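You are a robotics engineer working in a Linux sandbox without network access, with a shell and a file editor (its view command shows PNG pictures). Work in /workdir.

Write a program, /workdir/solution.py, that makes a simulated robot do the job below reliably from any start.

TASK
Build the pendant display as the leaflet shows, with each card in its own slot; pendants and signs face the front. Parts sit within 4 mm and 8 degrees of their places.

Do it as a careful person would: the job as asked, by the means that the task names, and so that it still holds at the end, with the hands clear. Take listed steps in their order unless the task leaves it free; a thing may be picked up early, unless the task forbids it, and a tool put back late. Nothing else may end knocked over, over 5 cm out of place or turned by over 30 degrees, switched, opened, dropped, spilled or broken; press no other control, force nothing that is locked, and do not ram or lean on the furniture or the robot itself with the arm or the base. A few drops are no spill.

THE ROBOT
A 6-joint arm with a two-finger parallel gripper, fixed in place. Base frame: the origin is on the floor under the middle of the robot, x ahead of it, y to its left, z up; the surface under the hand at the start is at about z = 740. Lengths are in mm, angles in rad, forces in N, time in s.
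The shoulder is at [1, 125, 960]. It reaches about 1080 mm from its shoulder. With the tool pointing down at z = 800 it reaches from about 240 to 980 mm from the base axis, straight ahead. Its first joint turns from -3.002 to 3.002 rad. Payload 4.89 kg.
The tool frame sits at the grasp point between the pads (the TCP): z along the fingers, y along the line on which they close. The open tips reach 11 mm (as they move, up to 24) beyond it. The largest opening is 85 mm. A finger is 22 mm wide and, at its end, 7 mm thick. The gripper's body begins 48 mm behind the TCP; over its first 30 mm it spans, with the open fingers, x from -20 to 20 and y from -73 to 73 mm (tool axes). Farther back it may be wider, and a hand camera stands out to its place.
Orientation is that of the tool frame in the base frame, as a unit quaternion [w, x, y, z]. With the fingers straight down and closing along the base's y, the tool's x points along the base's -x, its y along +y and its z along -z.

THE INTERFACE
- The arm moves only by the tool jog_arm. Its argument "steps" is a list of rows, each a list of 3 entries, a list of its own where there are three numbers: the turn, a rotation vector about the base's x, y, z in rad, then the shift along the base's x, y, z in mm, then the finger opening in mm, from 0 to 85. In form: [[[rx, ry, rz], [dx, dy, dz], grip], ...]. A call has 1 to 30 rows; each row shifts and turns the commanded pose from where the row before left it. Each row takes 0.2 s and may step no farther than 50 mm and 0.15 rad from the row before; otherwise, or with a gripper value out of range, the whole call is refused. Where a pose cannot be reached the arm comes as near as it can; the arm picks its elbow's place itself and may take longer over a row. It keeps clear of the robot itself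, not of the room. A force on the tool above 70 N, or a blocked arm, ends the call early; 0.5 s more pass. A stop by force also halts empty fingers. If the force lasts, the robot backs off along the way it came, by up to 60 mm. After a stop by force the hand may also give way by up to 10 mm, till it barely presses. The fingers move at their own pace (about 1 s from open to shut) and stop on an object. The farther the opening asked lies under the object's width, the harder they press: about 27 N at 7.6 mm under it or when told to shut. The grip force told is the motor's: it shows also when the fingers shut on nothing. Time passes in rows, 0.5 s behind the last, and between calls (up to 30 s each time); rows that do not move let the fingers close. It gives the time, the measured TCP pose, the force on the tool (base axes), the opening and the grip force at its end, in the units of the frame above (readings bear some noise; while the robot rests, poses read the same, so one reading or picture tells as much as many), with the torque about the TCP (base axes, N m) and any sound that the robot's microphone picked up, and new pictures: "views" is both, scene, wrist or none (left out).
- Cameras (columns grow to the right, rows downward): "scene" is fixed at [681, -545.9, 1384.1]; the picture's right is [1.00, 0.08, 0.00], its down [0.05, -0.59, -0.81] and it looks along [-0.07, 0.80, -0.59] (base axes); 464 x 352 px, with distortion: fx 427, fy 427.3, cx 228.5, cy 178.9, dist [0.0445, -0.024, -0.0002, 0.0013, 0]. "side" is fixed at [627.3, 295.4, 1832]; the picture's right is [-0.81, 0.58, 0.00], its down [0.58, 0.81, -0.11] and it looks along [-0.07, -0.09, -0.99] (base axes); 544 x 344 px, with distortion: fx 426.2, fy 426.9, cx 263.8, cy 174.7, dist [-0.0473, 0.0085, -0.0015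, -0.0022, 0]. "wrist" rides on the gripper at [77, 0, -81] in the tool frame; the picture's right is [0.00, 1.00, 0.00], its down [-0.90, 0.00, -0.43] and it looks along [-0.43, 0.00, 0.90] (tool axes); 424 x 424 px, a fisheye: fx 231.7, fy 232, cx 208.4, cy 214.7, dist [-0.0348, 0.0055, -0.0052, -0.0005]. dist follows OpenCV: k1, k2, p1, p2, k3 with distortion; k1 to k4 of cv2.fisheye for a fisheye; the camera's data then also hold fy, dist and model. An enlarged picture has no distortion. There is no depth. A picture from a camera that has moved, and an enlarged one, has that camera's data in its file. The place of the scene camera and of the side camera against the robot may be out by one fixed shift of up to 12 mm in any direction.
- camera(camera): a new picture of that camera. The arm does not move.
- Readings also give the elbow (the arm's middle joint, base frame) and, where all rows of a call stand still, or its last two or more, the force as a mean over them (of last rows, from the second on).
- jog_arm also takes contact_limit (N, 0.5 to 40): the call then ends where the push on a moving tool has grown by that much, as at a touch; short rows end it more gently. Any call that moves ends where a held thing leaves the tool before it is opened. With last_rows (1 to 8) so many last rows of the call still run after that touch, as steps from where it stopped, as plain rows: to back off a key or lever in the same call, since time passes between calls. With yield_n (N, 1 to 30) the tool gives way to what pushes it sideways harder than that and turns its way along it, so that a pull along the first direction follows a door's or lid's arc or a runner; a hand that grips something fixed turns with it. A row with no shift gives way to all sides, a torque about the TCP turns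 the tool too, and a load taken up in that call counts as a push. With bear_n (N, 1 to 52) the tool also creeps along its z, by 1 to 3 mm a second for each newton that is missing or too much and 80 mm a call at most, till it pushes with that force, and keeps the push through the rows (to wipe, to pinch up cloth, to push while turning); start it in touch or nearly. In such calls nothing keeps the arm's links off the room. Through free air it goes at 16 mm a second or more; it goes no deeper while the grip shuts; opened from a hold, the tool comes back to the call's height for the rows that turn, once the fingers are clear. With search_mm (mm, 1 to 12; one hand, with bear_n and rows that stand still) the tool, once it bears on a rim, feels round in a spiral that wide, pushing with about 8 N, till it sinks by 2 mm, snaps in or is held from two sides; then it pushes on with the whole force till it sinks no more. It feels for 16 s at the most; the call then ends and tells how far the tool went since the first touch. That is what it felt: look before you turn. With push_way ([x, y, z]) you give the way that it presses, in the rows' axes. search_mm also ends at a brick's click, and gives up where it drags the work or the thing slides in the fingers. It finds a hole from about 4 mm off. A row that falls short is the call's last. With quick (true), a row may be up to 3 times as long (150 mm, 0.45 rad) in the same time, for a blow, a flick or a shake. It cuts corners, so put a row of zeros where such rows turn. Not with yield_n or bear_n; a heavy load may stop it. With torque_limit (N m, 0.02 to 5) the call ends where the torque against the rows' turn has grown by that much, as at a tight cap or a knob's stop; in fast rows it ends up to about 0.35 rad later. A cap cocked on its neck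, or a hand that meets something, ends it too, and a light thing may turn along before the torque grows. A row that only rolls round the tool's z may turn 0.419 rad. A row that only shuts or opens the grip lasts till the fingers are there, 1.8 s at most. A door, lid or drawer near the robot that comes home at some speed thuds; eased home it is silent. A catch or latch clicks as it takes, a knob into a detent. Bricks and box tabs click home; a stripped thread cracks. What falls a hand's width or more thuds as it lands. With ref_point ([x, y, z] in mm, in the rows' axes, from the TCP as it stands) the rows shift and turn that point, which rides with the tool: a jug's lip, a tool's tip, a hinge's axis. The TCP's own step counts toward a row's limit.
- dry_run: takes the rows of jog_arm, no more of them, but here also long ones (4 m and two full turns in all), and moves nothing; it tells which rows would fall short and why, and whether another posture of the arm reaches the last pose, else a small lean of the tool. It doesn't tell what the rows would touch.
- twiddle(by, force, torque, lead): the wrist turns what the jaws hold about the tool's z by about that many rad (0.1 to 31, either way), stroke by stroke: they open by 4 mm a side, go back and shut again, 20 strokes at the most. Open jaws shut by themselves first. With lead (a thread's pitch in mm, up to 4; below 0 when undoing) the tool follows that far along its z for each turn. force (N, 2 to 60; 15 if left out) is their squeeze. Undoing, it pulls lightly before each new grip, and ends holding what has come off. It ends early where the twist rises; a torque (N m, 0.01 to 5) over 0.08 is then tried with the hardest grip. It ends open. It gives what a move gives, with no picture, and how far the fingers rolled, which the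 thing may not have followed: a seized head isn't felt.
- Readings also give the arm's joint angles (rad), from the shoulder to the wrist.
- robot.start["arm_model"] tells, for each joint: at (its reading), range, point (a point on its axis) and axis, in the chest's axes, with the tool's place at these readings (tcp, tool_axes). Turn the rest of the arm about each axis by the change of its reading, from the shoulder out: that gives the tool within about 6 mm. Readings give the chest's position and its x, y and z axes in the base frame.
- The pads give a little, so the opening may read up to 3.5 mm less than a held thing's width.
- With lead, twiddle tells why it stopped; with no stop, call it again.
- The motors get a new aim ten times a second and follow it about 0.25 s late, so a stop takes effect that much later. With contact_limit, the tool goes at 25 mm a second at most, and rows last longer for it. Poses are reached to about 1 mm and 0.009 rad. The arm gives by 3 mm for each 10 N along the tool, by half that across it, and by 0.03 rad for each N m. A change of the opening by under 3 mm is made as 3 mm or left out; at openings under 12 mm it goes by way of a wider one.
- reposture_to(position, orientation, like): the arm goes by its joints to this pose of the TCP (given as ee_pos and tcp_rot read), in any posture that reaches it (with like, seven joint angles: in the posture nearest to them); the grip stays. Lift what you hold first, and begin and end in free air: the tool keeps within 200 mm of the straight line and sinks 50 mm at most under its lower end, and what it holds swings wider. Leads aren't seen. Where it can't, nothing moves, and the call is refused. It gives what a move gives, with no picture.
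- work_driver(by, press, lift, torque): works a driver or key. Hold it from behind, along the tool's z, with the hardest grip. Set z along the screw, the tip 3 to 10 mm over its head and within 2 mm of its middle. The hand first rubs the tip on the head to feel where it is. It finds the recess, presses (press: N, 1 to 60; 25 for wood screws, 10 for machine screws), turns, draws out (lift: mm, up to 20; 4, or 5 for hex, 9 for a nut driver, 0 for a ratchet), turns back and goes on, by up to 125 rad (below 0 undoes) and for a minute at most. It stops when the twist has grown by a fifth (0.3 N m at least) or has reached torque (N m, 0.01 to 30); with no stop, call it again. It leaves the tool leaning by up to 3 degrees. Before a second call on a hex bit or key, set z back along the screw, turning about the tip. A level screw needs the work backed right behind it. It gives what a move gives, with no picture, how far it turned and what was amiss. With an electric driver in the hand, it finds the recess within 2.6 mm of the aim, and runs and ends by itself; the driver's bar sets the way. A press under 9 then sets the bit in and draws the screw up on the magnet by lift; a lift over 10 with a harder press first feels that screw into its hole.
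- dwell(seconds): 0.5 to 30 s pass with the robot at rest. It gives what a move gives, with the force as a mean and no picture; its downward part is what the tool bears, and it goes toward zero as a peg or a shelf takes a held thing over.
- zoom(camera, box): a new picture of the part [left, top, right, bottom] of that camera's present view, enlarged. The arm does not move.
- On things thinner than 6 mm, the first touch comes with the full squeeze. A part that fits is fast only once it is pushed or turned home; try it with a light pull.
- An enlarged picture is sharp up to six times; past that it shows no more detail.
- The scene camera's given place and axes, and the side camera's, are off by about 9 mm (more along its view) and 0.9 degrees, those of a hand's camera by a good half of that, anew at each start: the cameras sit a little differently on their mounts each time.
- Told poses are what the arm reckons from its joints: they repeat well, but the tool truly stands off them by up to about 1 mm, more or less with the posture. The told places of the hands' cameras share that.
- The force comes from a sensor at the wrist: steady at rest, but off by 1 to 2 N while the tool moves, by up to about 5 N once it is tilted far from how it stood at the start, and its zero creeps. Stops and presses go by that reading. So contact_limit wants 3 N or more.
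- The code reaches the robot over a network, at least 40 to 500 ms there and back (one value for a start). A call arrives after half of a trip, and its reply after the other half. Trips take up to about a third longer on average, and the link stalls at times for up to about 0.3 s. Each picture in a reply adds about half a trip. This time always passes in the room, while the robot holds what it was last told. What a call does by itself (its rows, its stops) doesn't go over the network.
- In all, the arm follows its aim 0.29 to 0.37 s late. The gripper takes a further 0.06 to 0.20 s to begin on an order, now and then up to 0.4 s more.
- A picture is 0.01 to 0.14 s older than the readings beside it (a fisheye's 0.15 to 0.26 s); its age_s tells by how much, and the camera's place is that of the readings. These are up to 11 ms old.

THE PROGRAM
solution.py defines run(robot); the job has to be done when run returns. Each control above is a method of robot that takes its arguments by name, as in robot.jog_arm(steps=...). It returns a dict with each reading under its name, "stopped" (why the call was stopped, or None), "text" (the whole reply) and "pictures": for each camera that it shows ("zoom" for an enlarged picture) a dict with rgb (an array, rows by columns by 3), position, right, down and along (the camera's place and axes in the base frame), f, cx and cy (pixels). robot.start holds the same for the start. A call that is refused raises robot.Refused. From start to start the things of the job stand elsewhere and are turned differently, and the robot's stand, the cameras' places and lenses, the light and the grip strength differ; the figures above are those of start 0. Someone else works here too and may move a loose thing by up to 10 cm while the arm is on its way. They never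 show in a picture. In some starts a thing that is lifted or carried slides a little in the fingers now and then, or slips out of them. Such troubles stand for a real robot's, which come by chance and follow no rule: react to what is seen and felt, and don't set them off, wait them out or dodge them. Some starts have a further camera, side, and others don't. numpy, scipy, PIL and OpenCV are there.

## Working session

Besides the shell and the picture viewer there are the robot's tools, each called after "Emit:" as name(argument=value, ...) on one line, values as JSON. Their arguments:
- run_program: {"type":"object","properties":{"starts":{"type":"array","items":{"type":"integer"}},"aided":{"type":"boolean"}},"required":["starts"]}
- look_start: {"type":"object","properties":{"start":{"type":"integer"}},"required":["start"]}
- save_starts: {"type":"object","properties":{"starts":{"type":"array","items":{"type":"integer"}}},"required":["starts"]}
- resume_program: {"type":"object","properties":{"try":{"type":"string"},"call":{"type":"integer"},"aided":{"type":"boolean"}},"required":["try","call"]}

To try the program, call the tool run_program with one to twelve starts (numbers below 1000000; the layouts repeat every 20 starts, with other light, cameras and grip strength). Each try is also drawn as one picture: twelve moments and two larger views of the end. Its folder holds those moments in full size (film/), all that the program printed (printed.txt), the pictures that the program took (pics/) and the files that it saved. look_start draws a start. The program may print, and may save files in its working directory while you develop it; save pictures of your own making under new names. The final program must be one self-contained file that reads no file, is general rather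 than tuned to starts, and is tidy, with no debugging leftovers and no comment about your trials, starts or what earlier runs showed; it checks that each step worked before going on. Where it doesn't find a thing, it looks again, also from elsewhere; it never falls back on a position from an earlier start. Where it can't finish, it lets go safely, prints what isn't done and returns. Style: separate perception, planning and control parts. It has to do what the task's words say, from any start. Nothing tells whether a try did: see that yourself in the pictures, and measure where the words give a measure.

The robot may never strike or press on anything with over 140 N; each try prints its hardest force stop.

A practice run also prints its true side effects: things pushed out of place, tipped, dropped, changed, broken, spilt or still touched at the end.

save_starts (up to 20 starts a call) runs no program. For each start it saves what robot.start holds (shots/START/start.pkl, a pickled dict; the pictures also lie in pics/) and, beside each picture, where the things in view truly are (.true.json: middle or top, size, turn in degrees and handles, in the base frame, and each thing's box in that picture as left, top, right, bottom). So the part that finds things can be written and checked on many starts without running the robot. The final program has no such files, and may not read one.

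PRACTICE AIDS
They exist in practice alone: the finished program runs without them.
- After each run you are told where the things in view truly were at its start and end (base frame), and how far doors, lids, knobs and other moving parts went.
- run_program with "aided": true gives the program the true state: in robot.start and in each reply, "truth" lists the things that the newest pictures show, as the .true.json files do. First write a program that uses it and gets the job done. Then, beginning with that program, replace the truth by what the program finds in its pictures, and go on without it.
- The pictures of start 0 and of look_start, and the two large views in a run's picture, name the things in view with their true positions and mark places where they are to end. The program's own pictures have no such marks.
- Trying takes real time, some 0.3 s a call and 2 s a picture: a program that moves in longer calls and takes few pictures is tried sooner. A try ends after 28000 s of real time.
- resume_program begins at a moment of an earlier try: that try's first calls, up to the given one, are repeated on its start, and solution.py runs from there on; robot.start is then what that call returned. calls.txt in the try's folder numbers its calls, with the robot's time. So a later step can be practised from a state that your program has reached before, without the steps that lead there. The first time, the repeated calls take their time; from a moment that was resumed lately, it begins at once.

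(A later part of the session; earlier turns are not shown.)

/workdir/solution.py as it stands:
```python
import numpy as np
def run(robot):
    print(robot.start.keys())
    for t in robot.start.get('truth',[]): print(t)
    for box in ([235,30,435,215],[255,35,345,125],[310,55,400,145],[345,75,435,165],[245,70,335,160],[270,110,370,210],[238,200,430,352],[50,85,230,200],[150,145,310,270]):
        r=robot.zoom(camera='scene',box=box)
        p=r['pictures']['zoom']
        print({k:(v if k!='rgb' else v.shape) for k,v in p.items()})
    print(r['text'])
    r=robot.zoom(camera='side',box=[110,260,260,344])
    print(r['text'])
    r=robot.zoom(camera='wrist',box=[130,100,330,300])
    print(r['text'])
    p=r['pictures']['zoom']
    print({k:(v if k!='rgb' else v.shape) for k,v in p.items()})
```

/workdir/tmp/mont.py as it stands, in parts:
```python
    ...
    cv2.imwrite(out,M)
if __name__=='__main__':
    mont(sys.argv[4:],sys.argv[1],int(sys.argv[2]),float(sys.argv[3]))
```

View /workdir/tmp/a.png

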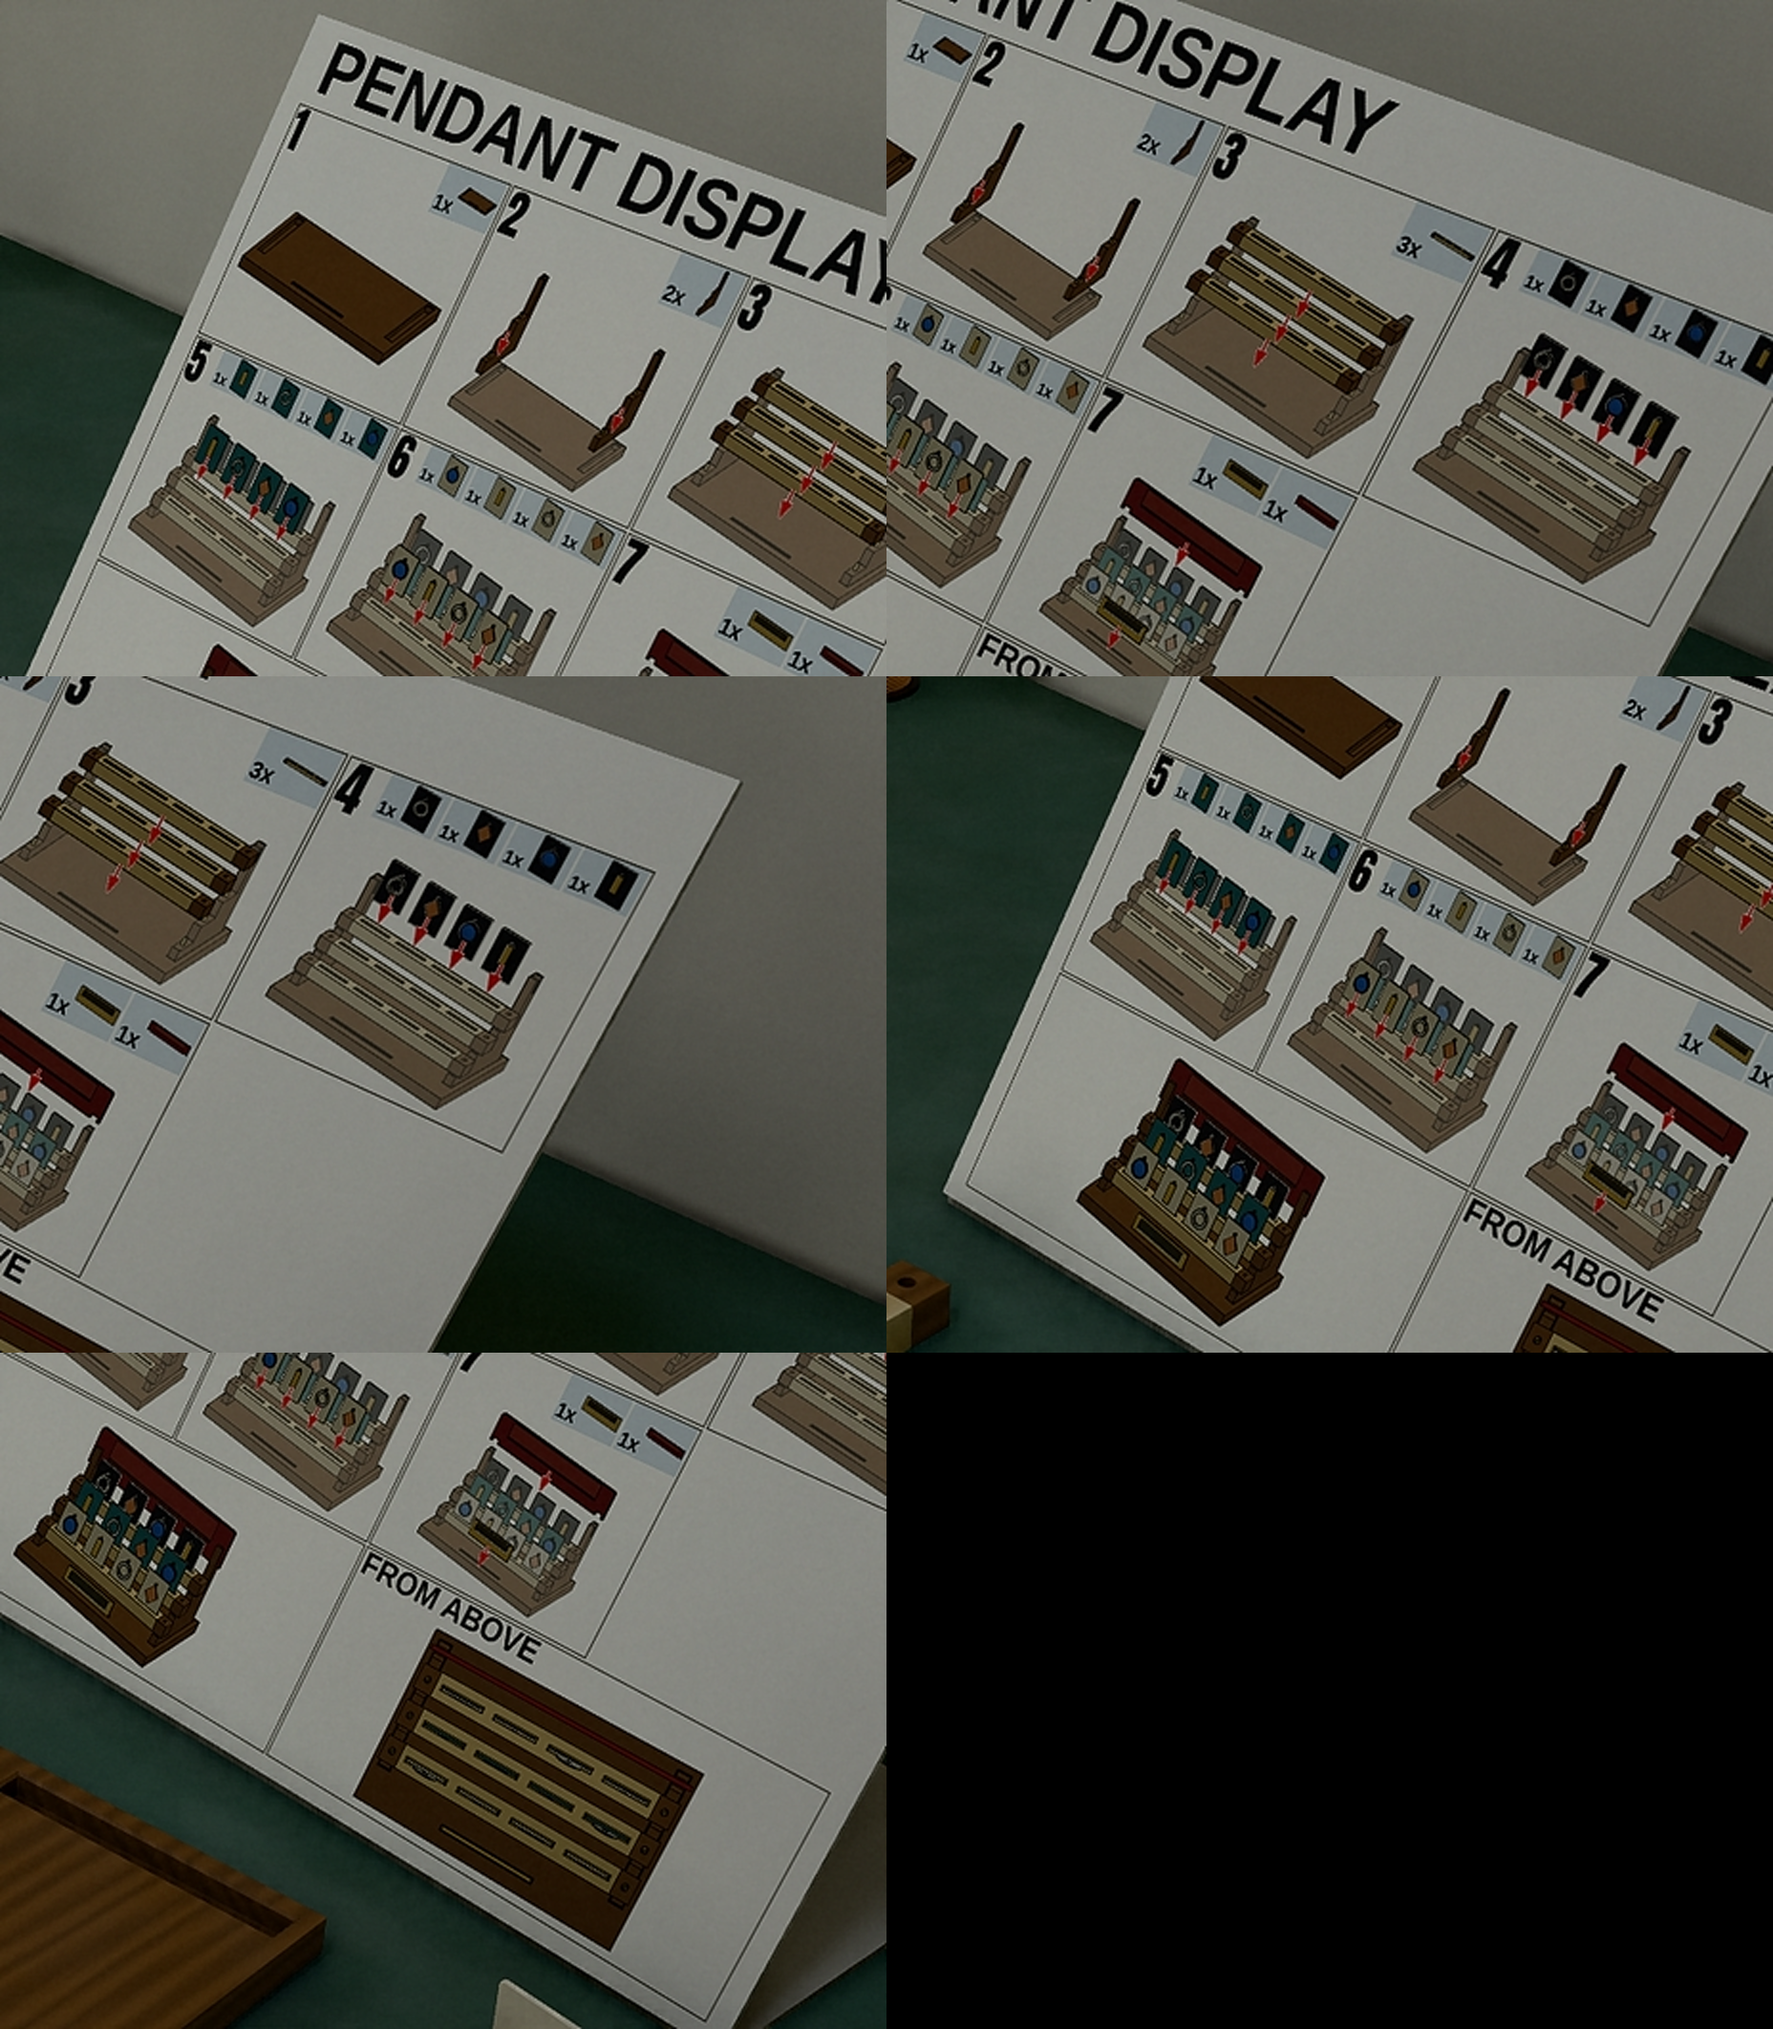

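View /workdir/runs/002_start0/film.png

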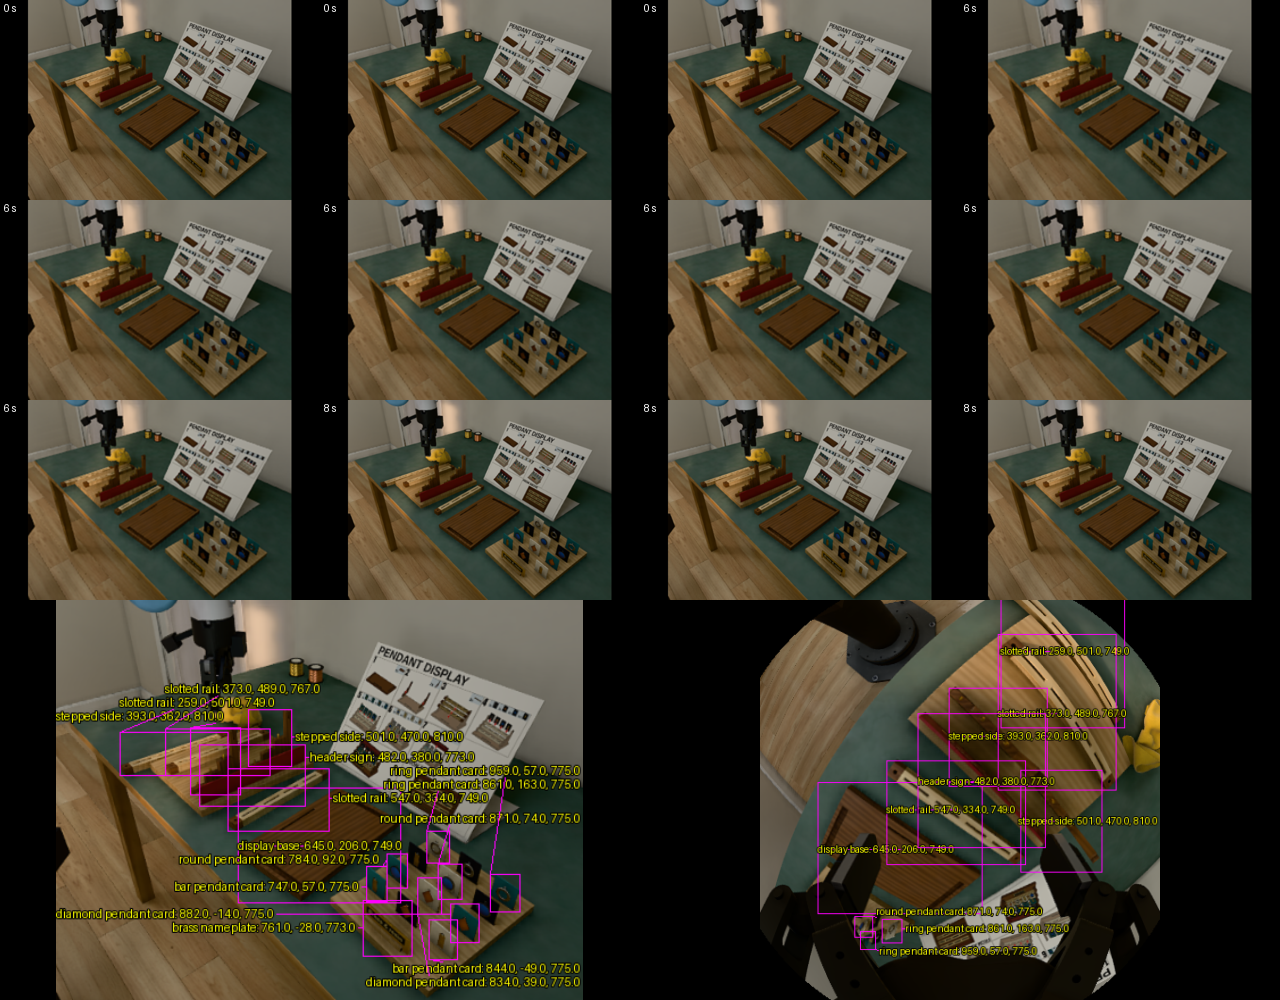

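```bash
cd /workdir; mkdir -p dev; cat > dev/x_lib.py <<'E'
import numpy as np, pickle, cv2
from scipy.spatial.transform import Rotation as Rot
def qR(q): return Rot.from_quat([q[1],q[2],q[3],q[0]]).as_matrix()
def Rz(a): return Rot.from_rotvec([0,0,a]).as_matrix()
DOWN=np.diag([-1.,1,-1])
CAM=np.array([77,0,-81.]); CAMR=np.array([[0,1,0],[-0.9034,0,-0.4289],[-0.4289,0,0.9034]]).T
class X:
    def __init__(s,robot):
        s.r=robot; s.last=robot.start; s.p=np.array(robot.start['ee_pos'],float); s.R=qR(robot.start['tcp_rot']); s.g=85; s.log=[]; s.n=0
    def call(s,name,**k):
        r=getattr(s.r,name)(**k)
        if 'ee_pos' in r: s.last=r
        return r
    def go(s,p,R=None,g=None,step=45,**k):
        R=s.R if R is None else R
        if g is not None: s.g=g
        d=np.array(p,float)-s.p; w=Rot.from_matrix(R@s.R.T).as_rotvec()
        n=max(1,int(np.ceil(max(np.linalg.norm(d)/step,np.linalg.norm(w)/0.14))))
        rows=[[list(w/n),list(d/n),s.g]]*n
        for i in range(0,n,30):
            r=s.call('jog_arm',steps=rows[i:i+30],**k)
            if r['stopped']: print('STOP',r['stopped'])
        s.p=np.array(p,float); s.R=R
        print('go',np.round(p,1),'->',r['ee_pos'],np.round(Rot.from_matrix(qR(r['tcp_rot'])@R.T).as_rotvec(),4),r['joint angles'],r['time'])
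        return r
    def keep(s,pic,tag):
        s.log.append(dict(pic,tag=tag,ee=s.last['ee_pos'],q=s.last['tcp_rot'],joints=s.last['joint angles'],opening=s.last['opening']))
    def shot(s,tag):
        r=s.call('camera',camera='wrist'); s.keep(r['pictures']['wrist'],tag); return r['pictures']['wrist']
    def zoom(s,box,tag,cam='wrist'):
        r=s.call('zoom',camera=cam,box=[float(b) for b in box]); s.keep(r['pictures']['zoom'],tag); return r['pictures']['zoom']
    def look(s,target,heading,pitch,dist):
        """camera axis through target; heading: horizontal view direction; pitch from vertical"""
        R=Rz(heading)@Rot.from_rotvec([0,-(pitch-np.radians(25.4)),0]).as_matrix()@DOWN
        along=R@CAMR[:,2]
        p=np.array(target)-along*dist-R@CAM
        s.go(p,R)
    def save(s):
        pickle.dump(s.log,open('log.pkl','wb'))
E
cat dev/x_lib.py > solution.py; cat >> solution.py <<'E'
def run(robot):
    x=X(robot); T=robot.start['truth']; rad=np.radians
    get=lambda n:[t for t in T if t['name']==n]
    b=get('display base')[0]; c=np.array(b['centre'])
    def views(tag,boxes):
        x.shot(tag)
        for bx in boxes: x.zoom(bx,tag)
    C=lambda h,dx=0,dy=0:[208+dx-h,215+dy-h,208+dx+h,215+dy+h]
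    x.go(x.p+[0,0,30])
    x.look(c,rad(45),rad(10),330); views('base',[C(110)])
    x.look(c,rad(-45),rad(10),330); views('base',[C(110),C(45,-70,0),C(45,70,0),C(45,0,0)])
    s=np.array(get('stepped side')[0]['centre']); s2=np.array(get('stepped side')[1]['centre'])
    m=(s+s2)/2
    x.look(m,rad(-45),rad(10),330); views('tray',[C(110),C(45,-60,0),C(45,60,0)])
    x.look(s,rad(-45),rad(50),330); views('side',[C(100),C(50)])
    x.look(s2,rad(-45),rad(50),330); views('side',[C(100),C(50)])
    x.look(m,rad(-45),rad(10),330)
    x.look(m,rad(45),rad(30),350); views('side',[C(100),C(50)])
    x.look(m,rad(110),rad(40),350); views('side',[C(100),C(50)])
    r=np.array(get('slotted rail')[1]['centre'])
    x.look(r,rad(135),rad(10),300); views('rail',[C(110),C(45,-70,0),C(45,70,0)])
    k=np.mean([t['centre'] for t in T if 'card' in t['name']],0)
    x.look(m,rad(45),rad(10),350)
    x.look(k,rad(45),rad(10),300); views('cards',[C(110),C(45)])
    x.look(k,rad(45),rad(45),300); views('cards',[C(110),C(45),C(45,0,70)])
    x.look(k,rad(-45),rad(20),280); views('cards',[C(110),C(45),C(45,70,0)])
    x.save()
E
```

```text
(no output)
```

Emit:
run_program(starts=[12], aided=true)

```text
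start 12: the program ran to its end; ended at 48 s after 52 calls; force stops 0; side effects: none; picture: runs/003_start12/film.png
truly, at the start (base frame, mm): display base middle [561.0, 327.0, 749.0], turned -137.0 degrees; stepped side middle [322.0, 433.0, 810.0], turned -45.0 degrees; stepped side middle [430.0, 540.0, 810.0], turned -45.0 degrees; slotted rail middle [266.0, 597.0, 767.0], turned 45.0 degrees; slotted rail middle [303.0, 560.0, 767.0], turned 45.0 degrees; slotted rail middle [339.0, 523.0, 767.0], turned 45.0 degrees; header sign middle [412.0, 451.0, 773.0], turned -135.0 degrees; brass nameplate middle [683.0, 32.0, 773.0], turned -45.0 degrees; round pendant card middle [789.0, 137.0, 775.0], turned -45.0 degrees; bar pendant card middle [766.0, 13.0, 775.0], turned -45.0 degrees; ring pendant card middle [776.0, 225.0, 775.0], turned -45.0 degrees; diamond pendant card middle [753.0, 101.0, 775.0], turned -45.0 degrees; bar pendant card middle [665.0, 116.0, 775.0], turned -45.0 degrees; ring pendant card middle [877.0, 123.0, 775.0], turned -45.0 degrees; diamond pendant card middle [803.0, 50.0, 775.0], turned -45.0 degrees; round pendant card middle [702.0, 152.0, 775.0], turned -45.0 degrees
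truly, at the end (base frame, mm): display base middle [561.0, 327.0, 749.0], turned -137.0 degrees; stepped side middle [322.0, 433.0, 810.0], turned -45.0 degrees; stepped side middle [430.0, 540.0, 810.0], turned -45.0 degrees; slotted rail middle [266.0, 597.0, 767.0], turned 45.0 degrees; slotted rail middle [303.0, 560.0, 767.0], turned 45.0 degrees; slotted rail middle [339.0, 523.0, 767.0], turned 45.0 degrees; header sign middle [412.0, 451.0, 773.0], turned -135.0 degrees; brass nameplate middle [683.0, 32.0, 773.0], turned -45.0 degrees; round pendant card middle [789.0, 137.0, 775.0], turned -45.0 degrees; bar pendant card middle [766.0, 13.0, 775.0], turned -45.0 degrees; ring pendant card middle [776.0, 225.0, 775.0], turned -45.0 degrees; diamond pendant card middle [753.0, 101.0, 775.0], turned -45.0 degrees; bar pendant card middle [665.0, 116.0, 775.0], turned -45.0 degrees; ring pendant card middle [877.0, 123.0, 775.0], turned -45.0 degrees; diamond pendant card middle [803.0, 50.0, 775.0], turned -45.0 degrees; round pendant card middle [702.0, 152.0, 775.0], turned -45.0 degrees
go [ 466.1  186.7 1103.3] -> [465.6, 186.7, 1103.0] [0. 0. 0.] [0.127, -0.154, 0.0, 1.813, 1.662, 1.571, 0.127] 0.9
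go [557.8 323.8 975.5] -> [557.8, 323.6, 975.8] [-0.005  -0.0015  0.0025] [0.394, 0.417, 0.0, 1.452, 1.618, 1.679, -0.38] 2.9
go [557.8 330.2 975.5] -> [557.8, 329.4, 975.3] [0.0022 0.0059 0.003 ] [0.26, 0.321, 0.0, 1.616, 1.796, 1.335, 1.026] 6.8
go [ 372.8  489.7 1036.5] -> [373.8, 488.9, 1036.5] [-0.0001  0.0004  0.0027] [0.653, 0.183, 0.0, 1.656, 1.803, 1.304, 1.429] 11.3
go [216.6 538.4 980.5] -> [217.4, 537.1, 980.8] [-0.0011 -0.0066 -0.0018] [1.211, 0.326, 0.0, 1.62, 1.761, 1.965, 2.037] 14.4
go [324.6 645.4 980.5] -> [324.9, 645.1, 980.3] [ 0.0004 -0.003  -0.0021] [1.126, 0.627, 0.0, 1.175, 1.651, 1.976, 1.944] 17.8
go [ 372.8  489.7 1036.5] -> [373.2, 489.4, 1036.8] [0.007  0.002  0.0014] [0.653, 0.182, 0.0, 1.66, 1.806, 1.299, 1.431] 20.5
go [ 311.1  421.6 1038.6] -> [311.6, 421.6, 1039.0] [-0.0015  0.0017 -0.0006] [0.754, -0.052, 0.0, 1.911, 1.937, 1.569, -0.03] 23.7
go [ 420.5  364.3 1019.2] -> [421.1, 362.7, 1018.8] [ 0.0013  0.0015 -0.0006] [0.396, 0.005, 0.0, 1.913, 1.929, 1.314, -1.524] 27.2
go [302.5 560.5 963.9] -> [303.4, 558.8, 963.8] [ 0.0018 -0.0035 -0.0032] [1.042, 0.384, 0.0, 1.581, 1.897, 1.833, -1.302] 31.0
go [ 370.3  480.8 1056.2] -> [369.6, 480.1, 1056.6] [0.0034 0.0042 0.0011] [0.763, 0.321, 0.0, 1.37, 1.421, 1.573, -0.024] 36.3
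go [766.8 115.1 971.9] -> [766.3, 114.3, 972.0] [-0.0004  0.0023 -0.001 ] [0.035, 0.695, 0.0, 1.033, 1.527, 1.752, -0.733] 39.7
go [686.9  35.1 936.7] -> [686.4, 35.3, 937.6] [ 0.0019 -0.0052 -0.0003] [-0.278, 0.304, 0.0, 1.855, 2.335, 1.271, -1.038] 42.4
go [747.5 133.5 950.2] -> [746.3, 133.7, 950.2] [-0.0014  0.0016  0.0025] [-0.023, 0.564, 0.0, 1.321, 1.815, 1.506, 0.757] 46.8
```

```bash
cd /workdir; cat > dev/show.py <<'E'
import sys,pickle,cv2,numpy as np
def bright(im):
    im=im.astype(np.float32)/255; p=np.percentile(im,99.5)
    return (np.clip(im/p,0,1)**0.75*255).astype(np.uint8)
def show(ims,out,cols=4,scale=1,labels=None,br=True):
    o=[]
    for k,i in enumerate(ims):
        i=np.ascontiguousarray((bright(i) if br else i)[:,:,::-1])
        if scale!=1: i=cv2.resize(i,None,fx=scale,fy=scale,interpolation=cv2.INTER_CUBIC if scale>1 else cv2.INTER_AREA)
        if labels: cv2.putText(i,str(labels[k]),(4,16),0,0.55,(0,255,255),1)
        o.append(i)
    h=max(i.shape[0] for i in o); w=max(i.shape[1] for i in o); cols=min(cols,len(o))
    M=np.zeros(((len(o)+cols-1)//cols*h,cols*w,3),np.uint8)
    for k,i in enumerate(o): M[k//cols*h:k//cols*h+i.shape[0],k%cols*w:k%cols*w+i.shape[1]]=i
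    cv2.imwrite(out,M)
if __name__=='__main__':
    L=pickle.load(open(sys.argv[1],'rb')); idx=eval(sys.argv[2]); 
    idx=[i for i in idx if i<len(L)]
    show([L[i]['rgb'] for i in idx],sys.argv[3],int(sys.argv[4]),float(sys.argv[5]),[f"{i} {L[i].get('tag','')}" for i in idx])
E
python3 dev/show.py runs/003_start12/log.pkl "range(0,16)" tmp/a.png 4 1; python3 dev/show.py runs/003_start12/log.pkl "range(16,40)" tmp/b.png 4 1
```

```text
(no output)
```

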